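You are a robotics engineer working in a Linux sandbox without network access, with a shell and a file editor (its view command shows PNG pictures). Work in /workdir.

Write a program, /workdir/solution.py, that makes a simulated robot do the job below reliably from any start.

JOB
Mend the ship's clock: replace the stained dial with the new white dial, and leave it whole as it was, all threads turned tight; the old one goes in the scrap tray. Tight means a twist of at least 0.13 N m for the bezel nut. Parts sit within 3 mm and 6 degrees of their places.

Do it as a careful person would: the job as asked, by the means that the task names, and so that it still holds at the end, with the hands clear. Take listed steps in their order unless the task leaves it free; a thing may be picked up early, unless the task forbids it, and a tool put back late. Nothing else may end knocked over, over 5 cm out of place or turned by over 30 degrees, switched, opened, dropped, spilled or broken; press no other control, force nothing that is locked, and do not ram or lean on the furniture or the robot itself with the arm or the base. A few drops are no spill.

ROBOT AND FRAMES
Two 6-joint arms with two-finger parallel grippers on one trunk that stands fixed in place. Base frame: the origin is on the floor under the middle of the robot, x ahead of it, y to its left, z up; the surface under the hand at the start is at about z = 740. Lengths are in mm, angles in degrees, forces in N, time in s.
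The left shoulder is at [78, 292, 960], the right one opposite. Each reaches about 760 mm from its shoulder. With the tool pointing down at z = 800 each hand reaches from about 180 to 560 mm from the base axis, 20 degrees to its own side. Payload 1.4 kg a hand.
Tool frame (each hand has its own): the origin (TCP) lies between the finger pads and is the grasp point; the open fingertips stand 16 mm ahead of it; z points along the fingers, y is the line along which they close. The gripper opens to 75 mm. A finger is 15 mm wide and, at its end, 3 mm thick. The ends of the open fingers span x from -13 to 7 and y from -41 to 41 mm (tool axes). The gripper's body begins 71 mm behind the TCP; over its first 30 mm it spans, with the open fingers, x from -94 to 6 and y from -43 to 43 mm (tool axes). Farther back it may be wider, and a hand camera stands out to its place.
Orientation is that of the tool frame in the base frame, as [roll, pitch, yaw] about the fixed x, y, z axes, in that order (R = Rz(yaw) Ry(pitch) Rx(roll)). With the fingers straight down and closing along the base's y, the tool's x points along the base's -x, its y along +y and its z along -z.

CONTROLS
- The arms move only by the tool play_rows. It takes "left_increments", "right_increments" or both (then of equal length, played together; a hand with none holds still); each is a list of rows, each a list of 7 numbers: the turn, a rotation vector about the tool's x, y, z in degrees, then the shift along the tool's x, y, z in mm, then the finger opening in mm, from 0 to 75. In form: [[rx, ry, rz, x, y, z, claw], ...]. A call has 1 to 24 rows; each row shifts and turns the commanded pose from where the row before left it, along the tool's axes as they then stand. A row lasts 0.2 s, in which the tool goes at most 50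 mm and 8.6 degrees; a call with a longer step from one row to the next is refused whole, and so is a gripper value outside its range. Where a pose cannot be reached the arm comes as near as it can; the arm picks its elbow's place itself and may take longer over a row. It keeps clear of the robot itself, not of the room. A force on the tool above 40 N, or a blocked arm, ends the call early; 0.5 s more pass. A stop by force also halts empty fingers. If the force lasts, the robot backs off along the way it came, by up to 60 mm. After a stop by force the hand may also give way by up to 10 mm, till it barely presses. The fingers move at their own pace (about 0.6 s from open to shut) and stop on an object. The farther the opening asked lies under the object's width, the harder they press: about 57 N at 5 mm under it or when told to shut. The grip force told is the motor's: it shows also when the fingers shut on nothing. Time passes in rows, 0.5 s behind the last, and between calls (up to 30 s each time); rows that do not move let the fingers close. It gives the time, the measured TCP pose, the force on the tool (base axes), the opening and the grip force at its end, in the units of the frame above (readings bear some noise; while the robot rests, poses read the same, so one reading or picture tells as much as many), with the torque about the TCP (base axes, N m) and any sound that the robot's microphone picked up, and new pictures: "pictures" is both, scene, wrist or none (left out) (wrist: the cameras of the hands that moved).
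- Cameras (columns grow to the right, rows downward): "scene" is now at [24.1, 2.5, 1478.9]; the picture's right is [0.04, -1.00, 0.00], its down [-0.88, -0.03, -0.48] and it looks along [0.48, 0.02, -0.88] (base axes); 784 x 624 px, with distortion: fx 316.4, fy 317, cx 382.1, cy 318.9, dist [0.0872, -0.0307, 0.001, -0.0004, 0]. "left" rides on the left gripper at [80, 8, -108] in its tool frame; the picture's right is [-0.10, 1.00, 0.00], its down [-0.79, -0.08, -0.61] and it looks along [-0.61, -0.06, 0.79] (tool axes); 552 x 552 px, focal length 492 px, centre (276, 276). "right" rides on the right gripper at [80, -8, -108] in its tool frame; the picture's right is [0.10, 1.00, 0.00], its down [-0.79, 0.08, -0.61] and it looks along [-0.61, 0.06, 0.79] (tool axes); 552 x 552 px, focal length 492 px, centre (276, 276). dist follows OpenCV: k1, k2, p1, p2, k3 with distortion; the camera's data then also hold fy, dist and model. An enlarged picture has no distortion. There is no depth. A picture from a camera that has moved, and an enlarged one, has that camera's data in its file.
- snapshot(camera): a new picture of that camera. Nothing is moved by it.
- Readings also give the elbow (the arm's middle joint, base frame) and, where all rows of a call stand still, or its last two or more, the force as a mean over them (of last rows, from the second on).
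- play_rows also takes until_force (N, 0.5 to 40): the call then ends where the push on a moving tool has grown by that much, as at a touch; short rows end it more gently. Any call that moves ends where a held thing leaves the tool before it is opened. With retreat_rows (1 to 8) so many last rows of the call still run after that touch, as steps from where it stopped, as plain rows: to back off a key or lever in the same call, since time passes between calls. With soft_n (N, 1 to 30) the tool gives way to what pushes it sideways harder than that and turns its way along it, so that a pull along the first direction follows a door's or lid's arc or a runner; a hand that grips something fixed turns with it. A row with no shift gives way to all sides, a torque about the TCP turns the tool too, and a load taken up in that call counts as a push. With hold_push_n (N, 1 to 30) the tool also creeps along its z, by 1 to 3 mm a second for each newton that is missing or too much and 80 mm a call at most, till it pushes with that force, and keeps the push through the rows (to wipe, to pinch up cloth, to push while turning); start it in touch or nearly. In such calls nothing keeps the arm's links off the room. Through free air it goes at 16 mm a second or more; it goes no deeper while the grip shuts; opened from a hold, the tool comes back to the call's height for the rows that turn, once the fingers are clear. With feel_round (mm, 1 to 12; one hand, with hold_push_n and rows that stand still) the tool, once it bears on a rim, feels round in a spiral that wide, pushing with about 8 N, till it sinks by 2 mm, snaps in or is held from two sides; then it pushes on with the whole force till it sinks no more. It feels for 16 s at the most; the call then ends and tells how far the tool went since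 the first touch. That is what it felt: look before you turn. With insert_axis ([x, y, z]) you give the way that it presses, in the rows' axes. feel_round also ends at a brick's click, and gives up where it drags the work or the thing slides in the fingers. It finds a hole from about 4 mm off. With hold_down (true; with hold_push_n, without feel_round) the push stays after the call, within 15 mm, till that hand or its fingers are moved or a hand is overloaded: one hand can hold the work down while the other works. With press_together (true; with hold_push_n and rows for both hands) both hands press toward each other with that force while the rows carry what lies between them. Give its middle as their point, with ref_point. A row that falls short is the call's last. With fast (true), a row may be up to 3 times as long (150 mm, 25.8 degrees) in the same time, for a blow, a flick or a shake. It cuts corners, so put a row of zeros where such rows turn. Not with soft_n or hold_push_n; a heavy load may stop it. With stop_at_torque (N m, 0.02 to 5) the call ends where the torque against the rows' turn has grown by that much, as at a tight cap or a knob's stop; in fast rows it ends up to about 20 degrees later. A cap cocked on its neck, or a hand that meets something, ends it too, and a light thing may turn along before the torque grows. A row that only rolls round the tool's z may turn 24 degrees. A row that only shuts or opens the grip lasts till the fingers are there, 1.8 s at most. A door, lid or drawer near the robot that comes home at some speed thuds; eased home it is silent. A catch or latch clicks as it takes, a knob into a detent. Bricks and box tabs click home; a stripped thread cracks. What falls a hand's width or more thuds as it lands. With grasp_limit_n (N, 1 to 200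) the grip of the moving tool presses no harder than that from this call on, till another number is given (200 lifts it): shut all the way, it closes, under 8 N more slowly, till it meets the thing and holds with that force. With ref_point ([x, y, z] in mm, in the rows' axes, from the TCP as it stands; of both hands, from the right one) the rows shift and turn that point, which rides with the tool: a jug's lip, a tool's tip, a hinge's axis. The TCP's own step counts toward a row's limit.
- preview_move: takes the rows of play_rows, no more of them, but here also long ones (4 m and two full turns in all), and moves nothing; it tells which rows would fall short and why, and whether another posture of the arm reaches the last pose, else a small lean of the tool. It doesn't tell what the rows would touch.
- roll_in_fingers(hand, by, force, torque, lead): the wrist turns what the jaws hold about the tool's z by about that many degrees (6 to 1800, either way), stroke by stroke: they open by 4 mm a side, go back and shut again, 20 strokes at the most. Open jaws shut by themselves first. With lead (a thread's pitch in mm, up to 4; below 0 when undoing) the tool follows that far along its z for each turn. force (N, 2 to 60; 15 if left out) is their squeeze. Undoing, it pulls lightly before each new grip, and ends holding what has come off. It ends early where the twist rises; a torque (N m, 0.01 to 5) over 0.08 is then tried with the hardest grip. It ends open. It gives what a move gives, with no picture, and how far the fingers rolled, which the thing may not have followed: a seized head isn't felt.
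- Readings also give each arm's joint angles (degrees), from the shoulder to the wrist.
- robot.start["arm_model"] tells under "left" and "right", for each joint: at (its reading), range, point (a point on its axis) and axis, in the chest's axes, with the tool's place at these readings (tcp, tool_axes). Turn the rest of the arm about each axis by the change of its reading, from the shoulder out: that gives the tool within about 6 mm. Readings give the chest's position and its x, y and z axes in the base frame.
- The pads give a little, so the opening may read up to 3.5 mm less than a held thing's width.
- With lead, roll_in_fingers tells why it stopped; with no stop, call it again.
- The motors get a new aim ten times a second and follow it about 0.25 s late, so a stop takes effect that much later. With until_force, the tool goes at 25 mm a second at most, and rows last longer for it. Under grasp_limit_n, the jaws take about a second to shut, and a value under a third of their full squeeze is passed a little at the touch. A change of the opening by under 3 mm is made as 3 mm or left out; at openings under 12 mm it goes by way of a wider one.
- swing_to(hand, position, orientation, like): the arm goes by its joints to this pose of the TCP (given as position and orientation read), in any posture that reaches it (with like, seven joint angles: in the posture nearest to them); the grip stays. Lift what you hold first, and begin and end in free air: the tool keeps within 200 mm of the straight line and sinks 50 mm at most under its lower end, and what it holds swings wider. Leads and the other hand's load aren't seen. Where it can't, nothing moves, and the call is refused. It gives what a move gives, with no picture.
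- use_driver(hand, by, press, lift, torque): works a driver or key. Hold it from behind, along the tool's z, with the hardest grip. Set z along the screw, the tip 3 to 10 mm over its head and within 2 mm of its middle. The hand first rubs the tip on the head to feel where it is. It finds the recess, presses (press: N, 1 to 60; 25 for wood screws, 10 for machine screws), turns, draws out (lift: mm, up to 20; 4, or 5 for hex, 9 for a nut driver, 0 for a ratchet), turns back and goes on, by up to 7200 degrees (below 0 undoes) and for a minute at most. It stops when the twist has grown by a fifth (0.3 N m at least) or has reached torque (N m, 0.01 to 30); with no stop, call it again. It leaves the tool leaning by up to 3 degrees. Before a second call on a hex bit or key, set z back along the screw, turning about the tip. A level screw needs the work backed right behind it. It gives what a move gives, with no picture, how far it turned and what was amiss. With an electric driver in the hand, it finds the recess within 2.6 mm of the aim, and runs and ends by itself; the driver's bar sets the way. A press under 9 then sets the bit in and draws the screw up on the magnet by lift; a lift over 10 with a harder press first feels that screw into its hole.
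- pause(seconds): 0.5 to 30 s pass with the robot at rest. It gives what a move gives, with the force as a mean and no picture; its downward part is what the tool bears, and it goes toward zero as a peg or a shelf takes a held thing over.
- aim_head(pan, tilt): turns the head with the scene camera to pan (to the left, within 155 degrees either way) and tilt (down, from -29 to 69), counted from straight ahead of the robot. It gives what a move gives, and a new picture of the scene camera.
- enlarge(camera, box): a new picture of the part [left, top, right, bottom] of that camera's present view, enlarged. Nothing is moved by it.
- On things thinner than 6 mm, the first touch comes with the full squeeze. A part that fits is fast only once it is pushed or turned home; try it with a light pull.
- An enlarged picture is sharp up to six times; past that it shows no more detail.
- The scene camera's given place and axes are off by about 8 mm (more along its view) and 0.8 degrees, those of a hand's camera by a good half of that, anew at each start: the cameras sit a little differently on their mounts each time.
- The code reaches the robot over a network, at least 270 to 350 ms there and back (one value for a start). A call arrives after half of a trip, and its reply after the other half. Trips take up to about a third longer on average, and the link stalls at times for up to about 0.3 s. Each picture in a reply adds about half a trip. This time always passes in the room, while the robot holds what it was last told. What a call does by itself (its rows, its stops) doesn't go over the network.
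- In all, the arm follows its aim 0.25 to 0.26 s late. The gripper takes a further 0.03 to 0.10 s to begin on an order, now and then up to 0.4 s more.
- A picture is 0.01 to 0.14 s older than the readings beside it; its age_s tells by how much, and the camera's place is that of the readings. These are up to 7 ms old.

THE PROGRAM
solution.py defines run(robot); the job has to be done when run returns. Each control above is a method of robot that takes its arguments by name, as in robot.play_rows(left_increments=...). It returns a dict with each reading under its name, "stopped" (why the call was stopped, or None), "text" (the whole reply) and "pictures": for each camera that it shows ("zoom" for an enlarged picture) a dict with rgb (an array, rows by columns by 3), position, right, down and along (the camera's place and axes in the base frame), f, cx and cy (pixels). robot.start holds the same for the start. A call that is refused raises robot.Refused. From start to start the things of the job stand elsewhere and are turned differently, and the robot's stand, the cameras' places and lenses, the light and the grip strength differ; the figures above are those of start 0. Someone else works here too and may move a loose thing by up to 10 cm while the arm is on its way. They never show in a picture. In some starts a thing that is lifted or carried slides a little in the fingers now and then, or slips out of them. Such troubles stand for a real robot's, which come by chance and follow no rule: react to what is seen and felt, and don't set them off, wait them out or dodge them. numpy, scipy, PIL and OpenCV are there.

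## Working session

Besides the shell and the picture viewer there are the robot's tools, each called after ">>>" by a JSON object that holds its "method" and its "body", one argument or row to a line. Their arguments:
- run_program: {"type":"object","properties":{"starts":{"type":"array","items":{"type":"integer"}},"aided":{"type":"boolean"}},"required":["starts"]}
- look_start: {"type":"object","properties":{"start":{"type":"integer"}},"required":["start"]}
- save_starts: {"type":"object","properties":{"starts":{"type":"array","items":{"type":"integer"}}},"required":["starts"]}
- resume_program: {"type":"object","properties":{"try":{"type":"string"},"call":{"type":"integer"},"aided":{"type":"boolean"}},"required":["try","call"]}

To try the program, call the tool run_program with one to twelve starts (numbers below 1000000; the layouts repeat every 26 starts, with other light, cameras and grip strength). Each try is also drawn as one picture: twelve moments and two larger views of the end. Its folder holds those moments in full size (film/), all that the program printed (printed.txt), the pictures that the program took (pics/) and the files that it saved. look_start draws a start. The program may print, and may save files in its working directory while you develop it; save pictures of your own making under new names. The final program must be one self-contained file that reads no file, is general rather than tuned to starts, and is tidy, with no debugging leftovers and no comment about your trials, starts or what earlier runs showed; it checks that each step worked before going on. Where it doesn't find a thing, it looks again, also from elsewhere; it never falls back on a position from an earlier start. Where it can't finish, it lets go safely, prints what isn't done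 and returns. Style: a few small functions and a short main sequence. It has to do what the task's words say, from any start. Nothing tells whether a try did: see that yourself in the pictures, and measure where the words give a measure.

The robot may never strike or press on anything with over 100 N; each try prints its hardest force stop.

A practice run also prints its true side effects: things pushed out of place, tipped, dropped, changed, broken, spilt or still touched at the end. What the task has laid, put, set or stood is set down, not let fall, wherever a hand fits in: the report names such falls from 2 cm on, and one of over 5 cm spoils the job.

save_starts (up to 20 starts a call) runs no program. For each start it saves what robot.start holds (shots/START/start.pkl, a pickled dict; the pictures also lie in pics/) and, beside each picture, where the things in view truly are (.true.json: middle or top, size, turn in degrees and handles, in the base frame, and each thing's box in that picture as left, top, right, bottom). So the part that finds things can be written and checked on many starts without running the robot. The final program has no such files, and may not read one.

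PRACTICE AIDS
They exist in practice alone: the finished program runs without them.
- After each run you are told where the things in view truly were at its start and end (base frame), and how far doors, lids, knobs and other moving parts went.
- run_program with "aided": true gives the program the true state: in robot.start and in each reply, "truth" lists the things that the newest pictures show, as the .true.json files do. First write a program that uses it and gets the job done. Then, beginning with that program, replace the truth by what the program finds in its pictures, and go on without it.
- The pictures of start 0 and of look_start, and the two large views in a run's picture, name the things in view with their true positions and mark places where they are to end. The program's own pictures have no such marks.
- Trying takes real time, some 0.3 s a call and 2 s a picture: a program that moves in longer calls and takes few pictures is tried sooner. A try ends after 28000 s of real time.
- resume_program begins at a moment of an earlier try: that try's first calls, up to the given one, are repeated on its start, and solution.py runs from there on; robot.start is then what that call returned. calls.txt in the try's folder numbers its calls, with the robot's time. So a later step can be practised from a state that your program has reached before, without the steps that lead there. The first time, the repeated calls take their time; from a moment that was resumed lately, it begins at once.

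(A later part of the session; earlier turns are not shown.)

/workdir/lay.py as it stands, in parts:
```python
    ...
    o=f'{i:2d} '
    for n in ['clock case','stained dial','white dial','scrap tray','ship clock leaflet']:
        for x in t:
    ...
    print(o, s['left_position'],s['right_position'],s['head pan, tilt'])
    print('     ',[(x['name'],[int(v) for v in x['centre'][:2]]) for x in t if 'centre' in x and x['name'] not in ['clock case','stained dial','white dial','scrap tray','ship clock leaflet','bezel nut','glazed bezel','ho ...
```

```bash
cd /workdir; for i in 23 22 2 8 24 10 11 0 15 4; do echo == $i; grep -v "fit@\|tip" runs/012_start$i/printed.txt | tail -n +2 | sed "s/'clock case', //; s/'bezel nut', //" | cut -c1-150; done; for i in 14 6; do cut -c1-200 runs/012_start$i/printed.txt; done
```

```text
== 23
[6 7s 21r] orbit 1.5 8
[8 9s 28r] [([353, 31, 783], -122, 0)] ([288, 72, 822], -122, 0)
[12 18s 80r] [([353, 31, 783], -122, 0)] ([288, 72, 823], -34, 0)
[15 26s 133r] [([353, 31, 783], -122, 0)] ([288, 72, 823], -50, 0)
[16 32s 187r] [([353, 31, 783], -122, 0)] ([288, 72, 823], -51, 0)
[17 38s 233r] [([353, 31, 783], -122, 0)] ([288, 72, 823], -29, 0)
[18 38s 238r] end
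== 22
[6 7s 21r] orbit 3 8
[8 10s 29r] [([370, 48, 783], -74, 0)] ([296, 28, 822], -74, 0)
[12 18s 76r] [([370, 48, 783], -74, 0)] ([296, 28, 823], 14, 0)
[15 26s 127r] [([370, 48, 783], -74, 0)] ([296, 28, 823], 29, 0)
[16 32s 173r] [([370, 48, 783], -74, 0)] ([296, 28, 823], 57, 0)
[17 38s 218r] [([370, 48, 783], -74, 0)] ([296, 28, 823], 56, 0)
[18 38s 222r] end
== 2
[6 7s 26r] orbit 1.5 12
[8 10s 32r] [([390, 77, 783], -51, 0)] ([374, 143, 822], -51, 0)
[12 18s 77r] [([390, 77, 783], -51, 0)] ([374, 143, 823], 39, 0)
[15 27s 136r] [([390, 77, 783], -51, 0)] ([374, 143, 823], 41, 0)
[16 32s 185r] [([390, 77, 783], -51, 0)] ([374, 143, 823], 36, 0)
[17 38s 225r] [([390, 77, 783], -51, 0)] ([374, 143, 823], 81, 0)
[18 38s 230r] end
== 8
[6 8s 24r] orbit 3 12
[8 10s 32r] [([373, 98, 783], -56, 0)] ([364, 165, 822], -56, 0)
[12 19s 84r] [([373, 98, 783], -56, 0)] ([364, 165, 823], 23, 0)
[15 28s 133r] [([373, 98, 783], -56, 0)] ([364, 165, 823], 11, 0)
[16 34s 179r] [([373, 98, 783], -56, 0)] ([364, 165, 823], 13, 0)
[17 39s 224r] [([373, 98, 783], -56, 0)] ([364, 165, 823], 17, 0)
[18 39s 229r] end
== 24
[6 8s 25r] orbit 5 12
[8 10s 32r] [([351, 113, 783], -103, 0)] ([394, 166, 822], -103, 0)
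[12 18s 76r] [([351, 113, 783], -103, 0)] ([394, 166, 823], -15, 0)
[15 27s 132r] [([351, 113, 783], -103, 0)] ([394, 166, 823], -8, 0)
[16 32s 181r] [([351, 113, 783], -103, 0)] ([394, 166, 823], -22, 0)
[17 38s 227r] [([351, 113, 783], -103, 0)] ([394, 166, 823], -26, 0)
[18 38s 232r] end
== 10
[6 8s 22r] hula 1.5 1
[8 10s 29r] [([367, 73, 783], -91, 0)] ([290, 74, 822], -91, 0)
[12 19s 85r] [([367, 73, 783], -91, 0)] ([290, 74, 823], -1, 0)
[13 24s 105r] [([367, 73, 783], -91, 0)] ([290, 74, 823], -12, 0)
[14 30s 132r] [([367, 73, 783], -91, 0)] ([290, 74, 823], -38, 0)
[15 36s 152r] [([367, 73, 783], -91, 0)] ([290, 74, 823], -50, 0)
[16 36s 157r] end
== 11
[6 8s 24r] hula 3 1
[8 10s 32r] [([319, 55, 783], -63, 0)] ([250, 21, 822], -63, 0)
[12 19s 80r] [([319, 55, 783], -63, 0)] ([250, 21, 823], 26, 0)
[13 24s 114r] [([319, 55, 783], -63, 0)] ([250, 21, 823], 8, 0)
[14 30s 159r] [([319, 55, 783], -63, 0)] ([250, 21, 823], -23, 0)
[15 36s 201r] [([319, 55, 783], -63, 0)] ([250, 21, 822], -49, 0)
[16 36s 204r] end
== 0
[6 8s 24r] hula 1.5 2
[8 10s 32r] [([380, 77, 783], -106, 0)] ([306, 99, 822], -106, 0)
[12 18s 74r] [([380, 77, 783], -106, 0)] ([306, 99, 823], -17, 0)
[13 24s 108r] [([380, 77, 783], -106, 0)] ([306, 99, 823], -37, 0)
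[14 30s 140r] [([380, 77, 783], -106, 0)] ([306, 99, 823], -49, 0)
[15 36s 167r] [([380, 77, 783], -106, 0)] ([306, 99, 823], -66, 0)
[16 36s 170r] end
== 15
[6 8s 21r] hula 3 2
[8 10s 28r] [([321, 9, 783], -76, 0)] ([335, 76, 822], -76, 0)
[12 18s 74r] [([321, 9, 783], -76, 0)] ([335, 76, 823], 12, 0)
[13 24s 105r] [([321, 9, 783], -76, 0)] ([335, 76, 823], -4, 0)
[14 29s 139r] [([321, 9, 783], -76, 0)] ([335, 76, 823], -18, 0)
[15 35s 171r] [([321, 9, 783], -76, 0)] ([335, 76, 823], -37, 0)
[16 35s 175r] end
== 4
[6 8s 21r] hula 5 2
[8 10s 27r] [([324, -9, 783], -130, 0)] ([266, 40, 822], -130, 0)
[12 18s 82r] [([324, -9, 783], -130, 0)] ([266, 40, 823], -40, 0)
[13 24s 119r] [([324, -9, 783], -130, 0)] ([266, 40, 823], -55, 0)
[14 30s 152r] [([324, -9, 783], -130, 0)] ([266, 40, 823], -68, 0)
[15 36s 181r] [([324, -9, 783], -130, 0)] ([266, 40, 823], -89, 0)
[16 36s 184r] end
      fit@3 q=0.94 n=107 [ 1.29  1.3  -4.84  0.29  0.02 -0.02]
      fit@4 q=0.93 n=823 [-0.1   0.16  0.23  2.85 -1.69  1.21 -3.37  2.53  1.51]
      fit@6 q=0.89 n=810 [ 0.03  0.06 -0.05 -0.25  0.1   0.18 -0.3   0.1  -0.07]
[6 8s 24r] [ 2.6  -1.58  1.39 -3.67  2.63  1.44] [265.27  42.56 740.     0.     0.   -61.08]
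[6 8s 24r] drag 0 0
   [7 play_rows] left hand out of reach, approached as far as the arm can: row 3 (row 3: the arm would meet the robot's body; short by 9.0 mm and 0.0 degrees)
      fit@8 q=0.85 n=371 [-0.01 -0.1  -0.03 -0.1   0.4  -0.15 -0.32 -0.19 -0.13]
[8 10s 32r] [('clock case', [269, 45, 783], -61, 0)] ('bezel nut', [203, 8, 822], -61, 0)
[10 13s 39r]  tip [203.17   7.26  89.42] head -63.6 z [ 0.18 -0.13] aim-read [-0.05  0.93 -9.44] F [0.06, 1.01, 0.62] T [0.01, 0.0, -0.05] w 0.0 37.6
[11 15s 49r] 2 tip [203.32   7.12  89.42] head -63.7 z [ 0.18 -0.12] aim-read [-0.55  3.12 -9.41] F [1.3, -2.0, 1.6] T [0.01, -0.01, 0.01] w 0.0 37.2
[11 15s 49r] [('clock case', [269, 45, 783], -61, 0)] ('bezel nut', [203, 8, 822], -61, 0)
[12 16s 59r] 4 tip [202.88   8.04  89.45] head -63.7 z [ 0.27 -0.3 ] aim-read [-1.1   3.86 -9.38] F [0.7, -1.2, 1.6] T [-0.01, -0.02, -0.01] w 0.0 38.1
[12 16s 59r] [('clock case', [269, 45, 783], -61, 0)] ('bezel nut', [203, 8, 822], -61, 0)
[13 17s 71r] 8 tip [202.1    9.7   89.42] head -63.8 z [ 0.48 -0.75] aim-read [-2.41  5.43 -9.21] F [1.5, -2.3, 0.6] T [-0.01, -0.02, 0.01] w 0.0 37.6
[13 17s 71r] [('clock case', [269, 45, 783], -61, 0)] ('bezel nut', [203, 8, 822], -61, 0)
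[14 18s 83r] 16 tip [199.04  16.03  89.41] head -63.8 z [ 0.48 -0.75] aim-read [-3.03  6.19 -9.19] F [1.5, -1.4, 1.2] T [-0.02, -0.03, 0.01] w 0.0 37.3
[14 18s 83r] [('clock case', [269, 45, 783], -61, 0)] ('bezel nut', [203, 8, 822], -61, 0)
[15 20s 93r] 30 tip [190.64  33.49  87.88] head -63.9 z [0.02 0.25] aim-read [-0.51  1.87 -7.96] F [0.8, -1.0, -0.3] T [-0.01, -0.03, -0.01] w 0.0 37.3
[15 20s 93r] [('clock case', [269, 45, 783], -61, 0)] ('bezel nut', [203, 8, 822], -61, 0)
[16 22s 96r] 2 tip [190.9   34.56  89.85] head -63.8 z [0.03 0.26] aim-read [-1.01  0.66 -7.94] F [1.9, -3.9, -0.5] T [-0.04, -0.01, 0.03] w 0.0 37.1
[16 22s 96r] [('clock case', [269, 45, 783], -61, 0)] ('bezel nut', [203, 8, 822], -61, 0)
[17 23s 99r] 5 tip [189.72  36.08  92.03] head -63.6 z [-0.11  0.51] aim-read [ 0.17 -0.73 -7.21] F [1.1, -0.2, -0.4] T [-0.01, 0.0, -0.01] w 0.0 37.6
[17 23s 99r] [('clock case', [269, 45, 783], -61, 0)] ('bezel nut', [203, 8, 822], -61, 0)
[18 24s 102r] 10 tip [189.8   35.58  96.3 ] head -63.6 z [-0.11  0.51] aim-read [ 0.08 -0.24 -6.46] F [0.7, 0.9, -1.7] T [0.02, -0.04, -0.02] w 0.0 37.7
[18 24s 102r] [('clock case', [269, 45, 783], -61, 0)] ('bezel nut', [203, 8, 822], -61, 0)
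[18 24s 102r] end
      fit@3 q=0.96 n=107 [-0.41 -0.55 -7.63  0.17 -0.14 -0.02]
      fit@4 q=0.94 n=792 [ 0.09  0.08  0.06  0.94 -1.03  0.75 -1.24 -0.74 -1.33]
      fit@6 q=0.92 n=782 [ 0.07  0.08 -0.05 -0.31  0.11  0.1  -0.22  0.04 -0.18]
[6 8s 29r] [ 0.63 -0.92  0.85 -1.46 -0.7  -1.51] [267.33 100.84 740.    -0.    -0.   -95.84]
[6 8s 29r] stiff 0 0
      fit@8 q=0.89 n=249 [ 0.    0.03 -0.03 -0.22  0.3   0.13 -0.14  0.12 -0.09]
[8 11s 38r] [('clock case', [273, 100, 783], -96, 0)] ('bezel nut', [296, 36, 822], -96, 0)
[9 14s 43r]  tip [311.13  -1.98  11.98] head -48.3 z [ 0.17 -0.11] aim-read [ 2.68 -0.85 -4.  ] F [0.6, 0.7, 0.7] T [0.03, 0.02, -0.04] w 0.0 44.1
[10 15s 46r] 4 tip [311.04  -2.19   6.61] head -48.0 z [ 0.09 -0.04] aim-read [ 2.85 -0.52 -2.63] F [-2.7, 3.1, 0.8] T [0.0, -0.02, 0.02] w 0.0 44.2
[11 16s 48r] 2 tip [311.82  -3.04   5.64] head -48.0 z [ 0.3  -0.25] aim-read [ 2.15  0.28 -3.64] F [-1.1, 0.0, 0.0] T [0.01, 0.02, 0.01] w 0.0 44.5
[12 18s 52r] 0 tip [310.88  -2.02   2.43] head -48.0 z [0.02 0.04] aim-read [ 2.94 -0.72 -2.45] F [-0.1, 1.1, 0.4] T [0.02, -0.02, 0.02] w 0.0 44.4
[13 19s 54r] -2 tip [311.25  -2.39   1.84] head -48.1 z [ 0.09 -0.04] aim-read [ 2.54 -0.41 -3.86] F [-1.6, 0.1, 2.5] T [-0.05, -0.09, -0.04] w 0.0 44.1
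[14 20s 57r] -4 tip [311.24  -2.4    1.74] head -48.0 z [ 0.09 -0.04] aim-read [ 2.64 -0.31 -5.77] F [-1.7, 2.3, 3.2] T [-0.01, -0.07, 0.0] w 0.0 44.4
[15 21s 60r] -6 tip [311.24  -2.4    1.64] head -48.0 z [ 0.09 -0.04] aim-read [ 2.64 -0.31 -7.69] F [-3.0, 2.3, 3.5] T [-0.05, -0.08, -0.02] w 0.0 44.8
[16 23s 65r] -8 tip [311.45  -2.39   1.54] head -48.1 z [ 0.09 -0.04] aim-read [ 2.34 -0.41 -9.6 ] F [-1.3, 1.1, 4.4] T [-0.02, -0.09, 0.0] w 0.0 44.4
[17 24s 68r] -10 tip [311.45  -2.29   1.44] head -48.1 z [ 0.09 -0.04] aim-read [  2.34  -0.51 -11.51] F [-2.8, 1.7, 5.4] T [-0.03, -0.14, 0.01] w 0.0 44.8
[18 26s 71r] -12 tip [311.52  -2.25   1.43] head -48.1 z [-0.04  0.11] aim-read [  2.23  -0.5  -13.52] F [-2.7, 1.2, 5.3] T [-0.03, -0.11, 0.03] w 0.0 44.6
[19 27s 75r]  tip [310.1    0.61   8.73] head -48.0 z [-0.53  0.62] aim-read [ 3.55 -3.22  3.22] F [1.4, -2.2, -2.3] T [0.0, -0.01, 0.03] w 0.0 44.4
[20 29s 81r] push3 tip [313.41  -3.21   3.66] head -48.1 z [ 0.3  -0.39] aim-read [0.45 0.28 8.42] F [-0.5, 0.49, 1.31] T [0.01, 0.04, -0.01] w 0.0 44.7
[21 30s 87r] push3 tip [313.4   -2.99   1.67] head -48.1 z [ 0.23 -0.32] aim-read [ 0.45  0.08 10.42] F [-1.24, 1.0, 3.65] T [-0.02, -0.04, -0.02] w 0.0 44.1
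[22 32s 91r] still tip [313.4   -2.99   1.77] head -48.1 z [ 0.23 -0.32] aim-read [ 0.45  0.08 10.32] F [-1.22, 0.91, 3.93] T [-0.02, -0.01, -0.05] w 0.0 43.9
[23 33s 93r]  tip [312.02  -1.03   3.01] head -48.1 z [-0.11  0.18] aim-read [ 1.75 -1.72  9.02] F [-0.8, 0.3, 0.5] T [0.0, 0.0, 0.01] w 0.0 45.3
   [24 play_rows] stopped in row 2 (left hand): the force on the tool changed by as much as was asked; the commanded pose now lies on the row's line, as far along as the tool got
[24 34s 98r] until tip [312.77  -1.98   2.62] head -48.0 z [-0.04  0.11] aim-read [0. 0. 0.] F [1.8, -1.6, -1.3] T [0.05, 0.02, 0.01] w 0.0 44.4
[25 36s 101r]  tip [312.64   0.17   7.04] head -48.5 z [-0.51  0.62] aim-read [ 1.05 -2.82  4.92] F [0.1, -0.4, -1.4] T [0.0, -0.02, 0.01] w 0.0 44.1
[25 36s 101r] end
```

```bash
cd /workdir; ls; ls runs; wc -l src/* dev/*; cat build.sh; cat src/a_geom.py src/b_shapes.py
```

```text
build.sh
dev
lay.py
mont.py
mt.py
ov.py
pics
runs
shots
solution.py
src
start0
tmp
002_start1
004_start13
005_start13
006_start13
007_start13
008_start22
009_start15
009_start23
009_start4
010_start23
011_start23
012_start0
012_start10
012_start11
012_start14
012_start15
012_start2
012_start22
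012_start23
012_start24
012_start4
012_start6
012_start8
   73 src/a_geom.py
   83 src/b_shapes.py
  110 src/c_vision.py
  146 src/d_arm.py
   31 dev/base0.py
   28 dev/e1.py
   39 dev/e2.py
   26 dev/e3.py
   12 dev/fing0.py
   21 dev/fing1.py
   51 dev/fing2.py
   11 dev/fingm.py
   49 dev/geo1.py
   34 dev/kin.py
   32 dev/kin1.py
   28 dev/t1.py
   54 dev/tail.py
  109 dev/vis.py
   21 dev/x0.py
   59 dev/x1.py
 1017 total
#!/bin/bash
cat src/[a-y]_*.py dev/tail.py "$@" > solution.py
"""Mend the ship's clock: take it apart, change the dial and build it up again.

The arms' readings are off by millimetres and degrees, so every part is found by fitting its
outline to a hand camera's picture, and each such fit also corrects the joint angles of that arm.
Poses are 4 x 4 matrices in the base frame; lengths are in mm, angles in degrees.
"""
import cv2
import numpy as np
from numpy.linalg import inv, norm
from scipy.spatial.transform import Rotation

TABLE = 740.0
TIP = 16.0  # the fingertips stand this far ahead of the TCP


class Trouble(Exception):
    """A step has not worked."""


# ---------------------------------------------------------------- poses

def frame(shift=(0, 0, 0), turn=(0, 0, 0)):
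    T = np.eye(4)
    T[:3, :3] = cv2.Rodrigues(np.radians(np.array(turn, float)))[0]
    T[:3, 3] = shift
    return T


def unframe(T):
    return np.r_[T[:3, 3], Rotation.from_matrix(T[:3, :3]).as_rotvec(degrees=True)]


def flat(x, y, z, yaw=0):
    return frame((x, y, z), (0, 0, yaw))


def up(height):
    return frame((0, 0, height))


def apply(T, points):
    return np.asarray(points) @ T[:3, :3].T + T[:3, 3]


def bearing(vector):
    return np.degrees(np.arctan2(vector[1], vector[0]))


def yaw_of(T):
    return bearing(T[:3, 0])


def tilt_of(T):
    return np.degrees(np.arccos(np.clip(T[2, 2], -1, 1)))


def wrap(angle):
    return (angle + 180) % 360 - 180


def polar(radius, angle):
    return radius * np.array([np.cos(np.radians(angle)), np.sin(np.radians(angle))])


def tips_at(point, heading, lean=0):
    """The tool pose with the fingertips at point, the camera facing heading and the fingers leaning that way."""
    return flat(*point, heading) @ frame(turn=(0, 180 - lean, 0)) @ up(-TIP)


def heading_of(tool):
    return bearing(tool[:3, 1]) - 90


# ---------------------------------------------------------------- the parts' shapes

def ring(x, y, radius, z, start=0, sweep=360):
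    """Edge points (place and direction) on a level circle."""
    count = int(max(24, 2.5 * radius) * sweep / 360 + 1)
    cos, sin = polar(1, start + sweep * (np.arange(count) + 0.5) / count)
    return np.c_[x + radius * cos, y + radius * sin, np.full(count, z), -sin, cos, 0 * cos]


def path(*corners, gap=2.0):
    """Edge points on straight lines from corner to corner."""
    pieces = []
    for a, b in zip(np.array(corners, float), np.array(corners[1:], float)):
        count = int(norm(b - a) / gap + 1)
        pieces.append(np.c_[a + np.outer((np.arange(count) + 0.5) / count, b - a), np.tile((b - a) / norm(b - a), (count, 1))])
    return np.vstack(pieces)


class Shape:
    """Edges, upright cylinders (x, y, radius, low, high) whose sides show, and tubes (with a bore) that hide edges."""

    def __init__(self, edges, sides=(), tubes=()):
        self.edges, self.sides, self.tubes = np.vstack(edges), list(sides), list(tubes)
        self.middle = self.edges[:, :3].mean(0)

    def __add__(self, other):
        return Shape([self.edges, other.edges], self.sides + other.sides, self.tubes + other.tubes)

    def raised(self, z):
        return Shape([self.edges + [0, 0, z, 0, 0, 0]], [np.add(s, [0, 0, 0, z, z]) for s in self.sides],
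                     [np.add(t, [0, 0, 0, z, z, 0]) for t in self.tubes])

    def seen(self, T):
        """The edge points that a camera sees, if T is the shape's pose in its frame."""
        eye, edges = inv(T)[:3, 3], [self.edges]
        for x, y, radius, low, high in self.sides:
            away = eye[:2] - (x, y)
            for sign in (-1, 1):
                foot = polar(radius, bearing(away) + sign * np.degrees(np.arccos(min(1, radius / norm(away))))) + (x, y)
                edges.append(path((*foot, low), (*foot, high), gap=np.clip((high - low) / 8, 0.7, 3)))
        edges = np.vstack(edges)
        rays = eye - edges[:, :3]
        rays = edges[:, None, :3] + (rays / norm(rays, axis=1)[:, None])[:, None] * np.r_[0:16:0.8, 16:110:2.5][:, None]
        hidden = np.zeros(len(edges), bool)
        for x, y, radius, low, high, bore in self.tubes:
            off = (rays[..., 0] - x) ** 2 + (rays[..., 1] - y) ** 2
            hidden |= ((off < (radius - 0.3) ** 2) & (off >= (bore and bore + 0.3) ** 2)
                       & (rays[..., 2] > low - 0.01) & (rays[..., 2] < high - 0.3)).any(1)
        return edges[~hidden]


def fingers(opening):
    """The outline of both fingers in the tool frame."""
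    one = np.vstack([path((6.85, 2.26, 16.1), (6.7, 7.4, -11.55), (6.5, 16.55, -32.85)),
                     path((4.7, 0.13, 15.7), (-4.4, 0.18, 15.7), (-16.7, 0.14, 1.95), (-26.4, 0.72, -9)),
                     path((5.96, 0.08, 15.5), (6.4, 2.3, 16.07), gap=0.6)]) + [0, opening / 2, 0, 0, 0, 0]
    return Shape([one, one * [1, -1, 1, 1, -1, 1]])


FINGER_HULLS = (np.array([(6.4, 0, 16), (6.9, 2.3, 16.1), (-4.4, 0, 16), (6.7, 7.4, -11.5), (8, 0, -11.5), (-27, 0, -9)]),
                np.array([(6.7, 7.4, -11.5), (8, 0, -11.5), (-27, 0, -9), (6.5, 34, -70), (10, 0, -70), (-72, 0, -70)]))
PALM = np.array([(6, -70, -58), (6, 70, -58), (6, -70, -110), (6, 70, -110)])

# The clock's frame: origin on the table under the arbor, y towards XII.
POST_ANGLES = (30, 150, 270)
POSTS = [polar(71, a) for a in POST_ANGLES]
CASE = Shape([ring(0, 0, 70.2, 3.8, a + 10, 100) for a in POST_ANGLES]
             + [ring(*p, 11.1, 3.8, a - 80, 160) for p, a in zip(POSTS, POST_ANGLES)]
             + [ring(0, 82.7, 10, 3.8, -30, 240), ring(0, 82.7, 5, 3.8)],
             [(0, 0, 60, 10, 43)] + [(*p, 4.05, 8, 68) for p in POSTS],
             [(0, 0, 69.3, 0, 3.5, 0), (0, 0, 59.8, 0, 44, 0)] + [(*p, 4.1, 0, 70, 0) for p in POSTS])
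DIAL = Shape([ring(0, 0, 48, 11.3), ring(0, 0, 44.9, 10.8)], [], [(0, 0, 48, 0, 11, 45)])
BEZEL = Shape([ring(0, 0, 59.9, 30.7), ring(0, 0, 53.4, 30.8), ring(0, 0, 60.05, 1.2)], [(0, 0, 60, 2, 30)],
              [(0, 0, 59.8, 0, 30.7, 53.5)] + [(*(k * p), 8.5, 26, 31.5, 0) for p in POSTS for k in (0.88, 1)])
NUT = Shape([ring(0, 0, 9.9, 12.7), ring(0, 0, 2.4, 13)], [], [(0, 0, 9.7, 0, 12.5, 0)])


def on_post(shape, k, z):
    x, y = POSTS[k]
    return Shape([shape.edges + [x, y, z, 0, 0, 0]], [np.add(s, [x, y, 0, z, z]) for s in shape.sides],
                 [np.add(t, [x, y, 0, z, z, 0]) for t in shape.tubes])
```

```bash
cd /workdir; cat src/c_vision.py src/d_arm.py; cat dev/tail.py dev/x0.py
```

```text
# ---------------------------------------------------------------- fitting outlines to pictures

class View:
    """A picture, its colour gradients and the pixels that no finger covers."""

    def __init__(self, picture):
        self.rgb, self.f = picture['rgb'], picture['f']
        self.centre = np.array([picture['cx'], picture['cy']]) - 0.5
        self.camera = frame(picture['position'])
        axes = np.array([picture[k] for k in ('right', 'down', 'along')]).T
        self.camera[:3, :3] = Rotation.from_matrix(axes).as_matrix()
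        r, g, b = cv2.split(np.log(cv2.GaussianBlur(self.rgb.astype(np.float32), (0, 0), 0.8) + 20))
        self.colour = np.dstack([(r + g + b) / 3, 2 * (r - g), 0.75 * (r + g - 2 * b)])
        self.gx = cv2.Sobel(self.colour, cv2.CV_32F, 1, 0) / 8
        self.gy = cv2.Sobel(self.colour, cv2.CV_32F, 0, 1) / 8
        self.free = np.ones(self.rgb.shape[:2], np.uint8)

    def pixels(self, points):
        return points[..., :2] / np.maximum(points[..., 2:], 1) * self.f + self.centre

    def cover(self, points, margin):
        """Mark the hull of these points (camera frame) as hidden."""
        hull = cv2.convexHull(np.clip(self.pixels(points), -8000, 8000).round().astype(np.int32))
        cv2.fillConvexPoly(self.free, hull, 0)
        cv2.polylines(self.free, [hull], True, 0, 2 * margin + 1)

    def shows(self, uv):
        height, width = self.free.shape
        col, row = np.clip(uv, 0, [width - 1, height - 1]).astype(int).T
        return (uv > 3).all(1) & (uv < [width - 4, height - 4]).all(1) & (self.free[row, col] > 0)

    def project(self, T, edges):
        """The pixels of edge points, and the edges' normals in the picture."""
        points = apply(T, edges[:, :3])
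        uv = self.pixels(points)
        along = self.pixels(points + 0.1 * edges[:, 3:] @ T[:3, :3].T) - uv
        return uv, along[:, ::-1] * [-1, 1] / (norm(along, axis=1)[:, None] + 1e-9)

    def match(self, uv, normals, reach):
        """How far along each normal the best edge lies, and how clear it is."""
        steps = np.arange(-2 * reach, 2 * reach + 1) / 2
        slope = 0
        for side in (-1.5, 0, 1.5):
            at = (uv + side * normals[:, ::-1] * [1, -1])[:, None] + normals[:, None] * steps[:, None]
            gx, gy = (cv2.remap(g, at.astype(np.float32), None, cv2.INTER_LINEAR) for g in (self.gx, self.gy))
            slope = slope + (gx * normals[:, None, :1] + gy * normals[:, None, 1:]) / 3
        g = norm(slope, axis=2)
        peak = np.pad((g[:, 1:-1] >= g[:, 2:]) & (g[:, 1:-1] > g[:, :-2]), ((0, 0), (1, 1)))
        k = np.argmax(peak * g / (g + 0.08) * np.exp(-0.5 * (steps / (0.6 * reach)) ** 2), 1).clip(1, len(steps) - 2)
        i = np.arange(len(k))
        a, b, c = g[i, k - 1], g[i, k], g[i, k + 1]
        offset = steps[k] + 0.25 * np.clip((a - c) / np.minimum(a - 2 * b + c, -1e-6), -1, 1)
        return offset, peak[i, k] * b ** 2 / (b ** 2 + 0.03 ** 2)


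def search(view, shape, guesses, span):
    """Slide each guessed pose (camera frame) over the picture by up to span mm; returns them, best first."""
    depth = apply(guesses[0], shape.middle)[2]
    span = span * view.f / depth
    step = int(np.clip(span / 25 + 1.5, 2, 5))
    total = np.sqrt((view.gx ** 2 + view.gy ** 2).sum(2)) + 1e-6
    maps = []
    for cos, sin in polar(1, np.arange(8) * 22.5).T.astype(np.float32):
        g = norm(view.gx * cos + view.gy * sin, axis=2)
        m = cv2.dilate((g / total) ** 6 * g / (g + 0.04), np.ones((2 * step - 1,) * 2))
        maps.append(np.pad(np.where(view.free, cv2.GaussianBlur(m, (0, 0), 0.6 * step), 0.3), 1, constant_values=0.3))
    maps, shifts, found = np.array(maps, np.float32), np.arange(-int(span / step), span / step + 0.1).astype(int) * step, []
    for T in guesses:
        edges = shape.seen(T)
        uv, normals = view.project(T, edges[::len(edges) // 400 + 1])
        way = np.round(bearing(normals.T) / 22.5).astype(int) % 8
        cols, rows = (np.clip(uv[:, [k]].round().astype(int) + 1 + shifts, 0, maps.shape[2 - k] - 1) for k in (0, 1))
        score = maps[way[:, None, None], rows[:, :, None], cols[:, None, :]].mean(0)
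        row, col = np.unravel_index(score.argmax(), score.shape)
        found.append((score.max(), frame(np.array([shifts[col], shifts[row], 0]) * depth / view.f) @ T))
    return [T for _, T in sorted(found, key=lambda item: -item[0])]


def fit(view, shape, pose, sigma, T):
    """From T on, find the x (0 give or take sigma) for which pose(x) lays the shape on the picture's edges.

    Returns the share of the visible outline that has an edge under it, and x.
    """
    x, prior = np.zeros(len(sigma)), np.diag(np.array(sigma, float) ** -2)
    for reach in (0, 0, 8, 6, 4, 3, 2, 2):
        edges = shape.seen(T)
        edges = edges[view.shows(view.project(T, edges)[0])]
        if len(edges) < 12:
            return 0.0, x
        uv, normals = view.project(T, edges)
        offset, weight = view.match(uv, normals, reach) if reach else (0, np.ones(len(uv)))
        here, *moved = (((view.pixels(apply(pose(x + d), edges[:, :3])) - uv) * normals).sum(1)
                        for d in np.vstack([0 * x, 1e-3 * np.eye(len(x))]))
        J, step = (np.array(moved) - here).T / 1e-3, 0 * x
        for _ in range(6):
            miss = offset - here - J @ step
            w = weight / (1 + (miss / (0.2 * reach + 0.2)) ** 2) ** 2 / 3 if reach else weight
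            step = np.linalg.solve(J.T @ (J * w[:, None]) + prior, J.T @ (w * (offset - here)) - prior @ x)
        x = x + step
        T = pose(x)
    return float(np.mean(weight * (abs(miss) < 1.3))), x


def locate(view, shape, pose, sigma, span, variants=((),), tries=1):
    """Search and fit. Each variant is an x to begin the search with; the best few are fitted."""
    guesses = [pose(np.pad(np.array(x, float), (0, len(sigma) - len(x)))) for x in variants]
    return max((fit(view, shape, pose, sigma, T) for T in search(view, shape, guesses, span)[:tries]),
               key=lambda result: result[0])


# ---------------------------------------------------------------- an arm

JOINTS = [0, 1, 3, 4, 5, 6]
PLAY = 0.15  # the first joint trails its motor by up to this angle


class Arm:
    """One arm, moved in true poses: its readings are corrected by joint offsets that come from pictures."""

    def __init__(self, robot, side):
        self.robot, self.side = robot, side
        model, chest = robot.start['arm_model'][side], frame(robot.start['chest position'])
        chest[:3, :3] = np.array(robot.start['chest axes']).T
        self.zero, self.limits = np.array(model['at'])[JOINTS], np.array(model['range'])[JOINTS]
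        self.pivots = apply(chest, model['point'])[JOINTS]
        self.axes = np.array([chest[:3, :3] @ model['axis'][j] / norm(model['axis'][j]) for j in JOINTS])
        self.tool = chest @ frame(model['tcp'], Rotation.from_matrix(np.array(model['tool_axes']).T).as_rotvec(degrees=True))
        self.base = self.pivots[0, :2]
        self.offset, self.lag, self.q, self.claw = np.zeros(6), 0.0, self.zero, 75.0
        self.note(robot.start)
        self.aim = self.read
        self.lens = View(robot.start['pictures'][side])
        self.mount = inv(self.read) @ self.lens.camera

    def forward(self, q, jacobian=False):
        T, axes, pivots = np.eye(4), [], []
        for axis, pivot, angle in zip(self.axes, self.pivots, q - self.zero):
            axes.append(T[:3, :3] @ axis)
            pivots.append(apply(T, pivot))
            T = T @ frame(pivot, axis * angle) @ frame(-pivot)
        T = T @ self.tool
        return (T, np.vstack([np.radians(np.cross(axes, T[:3, 3] - pivots)).T, 4 * np.array(axes).T])) if jacobian else T

    def inverse(self, T, q=None):
        """The joint angles for a pose, and how far they miss it."""
        if q is None:
            out = bearing(T[:2, 3] - self.base)
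            q = np.array([out * self.axes[0, 2], 35, 85, 55, 90, 0])
            q[5] = wrap(heading_of(T) - heading_of(self.forward(q))) * np.sign(self.axes[5, 2])
        for _ in range(30):
            now, J = self.forward(q, True)
            miss = np.r_[T[:3, 3] - now[:3, 3], 4 * unframe(T @ inv(now))[3:]]
            if norm(miss) < 0.01:
                break
            step = np.linalg.solve(J.T @ J + 0.01 * np.eye(6), J.T @ miss)
            q = q + step * min(1, 15 / abs(step).max())
        return q, norm(miss)

    def room(self, T):
        """The least angle that any joint has left at this pose; below 0 it is out of reach."""
        q, miss = self.inverse(T)
        q = q - self.offset
        return -miss if miss > 0.5 else min((q - self.limits[:, 0]).min(), (self.limits[:, 1] - q).min(), q[2] - 28)

    def note(self, reply):
        self.reply, self.width = reply, reply[self.side + '_width']
        turn = Rotation.from_euler('xyz', reply[self.side + '_orientation'], degrees=True)
        self.read = frame(reply[self.side + '_position'], turn.as_rotvec(degrees=True))
        q = self.inverse(self.read, np.array(reply[self.side + '_joint angles'])[JOINTS])[0]
        self.lag, self.q = np.clip(self.lag + self.q[0] - q[0], -PLAY, PLAY), q

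    def pose(self, change=0):
        return self.forward(self.q + self.offset + [self.lag, 0, 0, 0, 0, 0] + change)

    def angles_for(self, T):
        """The readings at which the tool will truly be at T."""
        q = self.inverse(T)[0] - self.offset
        slack = q[0] - self.q[0] - self.lag
        q[0] += np.sign(slack) * PLAY if abs(slack) > 0.03 else -self.lag
        return q

    def play(self, rows, **options):
        for first in range(0, len(rows), 24):
            chunk = [[float(v) for v in row] for row in rows[first:first + 24]]
            self.note(self.robot.play_rows(**{self.side + '_increments': chunk}, **options))
            for row in chunk:
                self.aim = self.aim @ frame(row[3:6], row[:3])
            if self.reply['stopped']:
                self.aim = self.read
                break
        return self.reply

    def rows(self, *stations, speed=40.0, turn=8.0):
        """Rows along straight lines from the present aim through these joint angles."""
        rows, now, q0 = [], self.aim, self.inverse(self.aim, self.q)[0]
        for q1 in stations:
            a, b = now[:3, 3], self.forward(q1)[:3, 3]
            swing = sum(norm(unframe(inv(self.forward(q0 + (q1 - q0) * k / 4)) @ self.forward(q0 + (q1 - q0) * (k + 1) / 4))[3:]) for k in range(4))
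            count = int(max(norm(b - a) / speed, swing / turn * 1.1)) + 1
            for k in np.arange(1, count + 1) / count:
                T = self.forward(q0 + (q1 - q0) * k)
                T[:3, 3] = a + (b - a) * k
                step = unframe(inv(now) @ T)
                rows.append([*step[3:], *step[:3], self.claw])
                now = T
            q0 = q1
        return rows

    def still(self, count=1):
        return [[0, 0, 0, 0, 0, 0, self.claw]] * count

    def move(self, *poses, speed=40.0, **options):
        return self.play(self.rows(*map(self.angles_for, poses), speed=speed) + self.still(), **options)

    def grip(self, claw, **options):
        self.claw = claw
        self.play(self.still(2), **options)
        return self.width

    def look(self, point=None, size=0):
        """A new picture; with a point, an enlarged one of size mm around it."""
        if point is None:
            view = View(self.robot.snapshot(camera=self.side)['pictures'][self.side])
        else:
            point, full = apply(inv(self.pose() @ self.mount), point), len(self.lens.rgb)
            side = int(np.clip(size * self.lens.f / point[2], full / 5, full))
            left, top = np.clip(self.lens.pixels(point) - side / 2, 0, full - side).astype(int).tolist()
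            view = View(self.robot.enlarge(camera=self.side, box=[left, top, left + side, top + side])['pictures']['zoom'])
        margin = int(2 + 2 * view.f / self.lens.f)
        for sign in (-1, 1):
            for hull in FINGER_HULLS:
                view.cover(apply(inv(self.mount), (hull + [0, self.width / 2, 0]) * [1, sign, 1]), margin)
        view.cover(apply(inv(self.mount), PALM), margin)
        return view

    def find_mount(self, view):
        """Measure how the camera sits on the hand from the outline of the fingers."""
        view.free[:] = 1
        given = inv(view.camera) @ self.read
        quality, x = locate(view, fingers(self.width), lambda x: frame(x[:3], x[3:]) @ given, [6, 6, 8, 0.4, 0.4, 0.4], 12,
                            [(0, 0, z) for z in range(-16, 17, 4)], 2)
        self.mount = inv(frame(x[:3], x[3:]) @ given)
        return quality

    def sight(self, view, shape, place, loose=(0.3, 0.2), drift=0.3, span=6, variants=((),), tries=1, least=0.6):
        """Fit a thing that lies level near place (give or take loose: mm, degrees), and the joint offsets with it."""
        def moved(x):
            return place @ flat(x[1], x[2], 0, x[0])
        quality, x = locate(view, shape, lambda x: inv(self.pose(x[3:]) @ self.mount) @ moved(x),
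                            [loose[1], loose[0], loose[0]] + [drift] * 6, span, variants, tries)
        if quality < least:
            return None
        self.offset = self.offset + x[3:]
        return moved(x)



# ======== dev harness
import pickle, time, os
np.set_printoptions(precision=2, suppress=True, linewidth=170)
FITS = []
class Rec:
    def __init__(s, robot, replay=None, upto=0):
        s.robot = robot; s.log = []; s.Refused = robot.Refused; s.old = []; s.n = 0
        s.start = robot.start
        if replay:
            s.start, old = pickle.load(open('/workdir/runs/%s/log.pkl' % replay, 'rb'))[:2]
            s.old = old[:upto]
        s.truth = s.start.get('truth'); s.t = 0
    def __getattr__(s, name):
        def f(**k):
            s.n += 1
            if s.n <= len(s.old):
                n0, k0, r0 = s.old[s.n-1]
                assert n0 == name, (s.n, n0, name)
                s.log.append((n0, k0, r0)); r = dict(r0)
                r['pictures'] = {c: dict(p, rgb=cv2.imdecode(p['rgb'], 1)) for c, p in r0['pictures'].items()}
                if s.n == len(s.old): print('---- live from here')
            else:
                r = getattr(s.robot, name)(**k); r0 = dict(r)
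                r0['pictures'] = {c: dict(p, rgb=cv2.imencode('.png', p['rgb'])[1]) for c, p in r['pictures'].items()}
                s.log.append((name, k, r0))
            s.truth = r.get('truth', s.truth); s.t = r.get('time_s', s.t)
            extra = [l for l in r['text'].split('\n') if not l.startswith(('time_s', 'left_', 'right_', 'chest', 'head', 'left joints', 'right joints')) and 'times; it has' not in l and l.strip() and l != 'taken']
            if extra: print('   [%d %s]' % (s.n, name), ' | '.join(extra)[:400])
            return r
        return f
    def save(s):
        pickle.dump((s.start, s.log, FITS), open('log.pkl', 'wb'))
    def true(s, *names):
        return [(x['name'], [int(v) for v in x['centre']], int(x['yaw']), x['tilt']) for x in (s.truth or []) if 'centre' in x and any(n in x['name'] for n in names)]
REC = None
_locate = locate
def locate(view, shape, pose, sigma, span, *a, **k):
    q, x = _locate(view, shape, pose, sigma, span, *a, **k)
    T = pose(x); E = shape.seen(T); uv = view.project(T, E)[0]
    FITS.append(dict(n=REC.n, q=q, x=x, T=T, T0=pose(0*x), uv=uv.astype(np.float32), ok=view.shows(uv), free=cv2.imencode('.png', view.free)[1], sigma=sigma, span=span))
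    print('      fit@%d q=%.2f n=%d' % (REC.n, q, view.shows(uv).sum()), x)
    return q, x
T00 = time.time()
def say(*a): print('[%d %.0fs %.0fr]' % (REC.n, REC.t, time.time()-T00), *a, flush=True)
def st(arm, tag=''):
    P = arm.pose(); r = arm.reply; h = arm.side
    say(tag, 'tip', apply(P, (0, 0, TIP)) - (0, 0, TABLE), 'head %.1f' % heading_of(P), 'z', np.degrees(P[:2, 2]), 'aim-read', arm.aim[:3, 3]-arm.read[:3, 3], 'F', r.get(h+'_mean force', r[h+'_force']), 'T', r[h+'_wrist_torque'], 'w', arm.width, r[h+'_grip_force'])
def run(robot):
    global REC
    REC = Rec(robot, *globals().get('REPLAY', ()))
    try: main(REC)
    finally:
        say('end'); REC.save(); print('.\n'*0, end='')
def begin(robot):
    left, right = Arm(robot, 'left'), Arm(robot, 'right')
    T = robot.start['truth']
    c = np.mean([x['centre'] for x in T if x['name'] == 'bezel nut'], 0)
    clock = flat(c[0], c[1], TABLE, T[0]['yaw'])
    right.move(tips_at((280, -330, 960), 0))
    whole = CASE + BEZEL.raised(44) + DIAL.raised(44)
    for k in range(3): whole = whole + on_post(NUT, k, 76)
    a = bearing(c[:2]-left.base)
    left.move(tips_at((*(c[:2]-polar(70, a)), TABLE+150), a))
    v = left.look(); free = v.free.copy(); left.find_mount(v)
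    v = left.look()
    clock = left.sight(v, whole, clock, (1, .5), 2, 35, [(0,0,0,0,0,0,i,j,k) for i in (-3,0,3) for j in (-3,0,3) for k in (-3,3)], 4)
    left.move(tips_at((*(c[:2]-polar(35, a)), TABLE+110), a))
    clock = left.sight(left.look(), whole, clock)
    say(left.offset, unframe(clock))
    return left, right, clock, whole, a

LAY = {(380, 77): 0, (487, 65): 1, (390, 77): 2, (390, 44): 3, (324, -9): 4, (368, -29): 5, (273, 100): 6, (362, -40): 7, (373, 98): 8, (407, 48): 9, (367, 73): 10, (319, 55): 11, (440, 74): 12, (452, 47): 13, (269, 45): 14, (321, 9): 15, (494, 72): 16, (489, 79): 17, (434, 115): 18, (399, 22): 19, (435, 73): 20, (452, 8): 21, (370, 48): 22, (353, 31): 23, (351, 113): 24, (381, -36): 25}
def layout(robot):
    c = robot.start['truth'][0]['centre']; return LAY[min(LAY, key=lambda k: abs(k[0]-c[0])+abs(k[1]-c[1]))]
```

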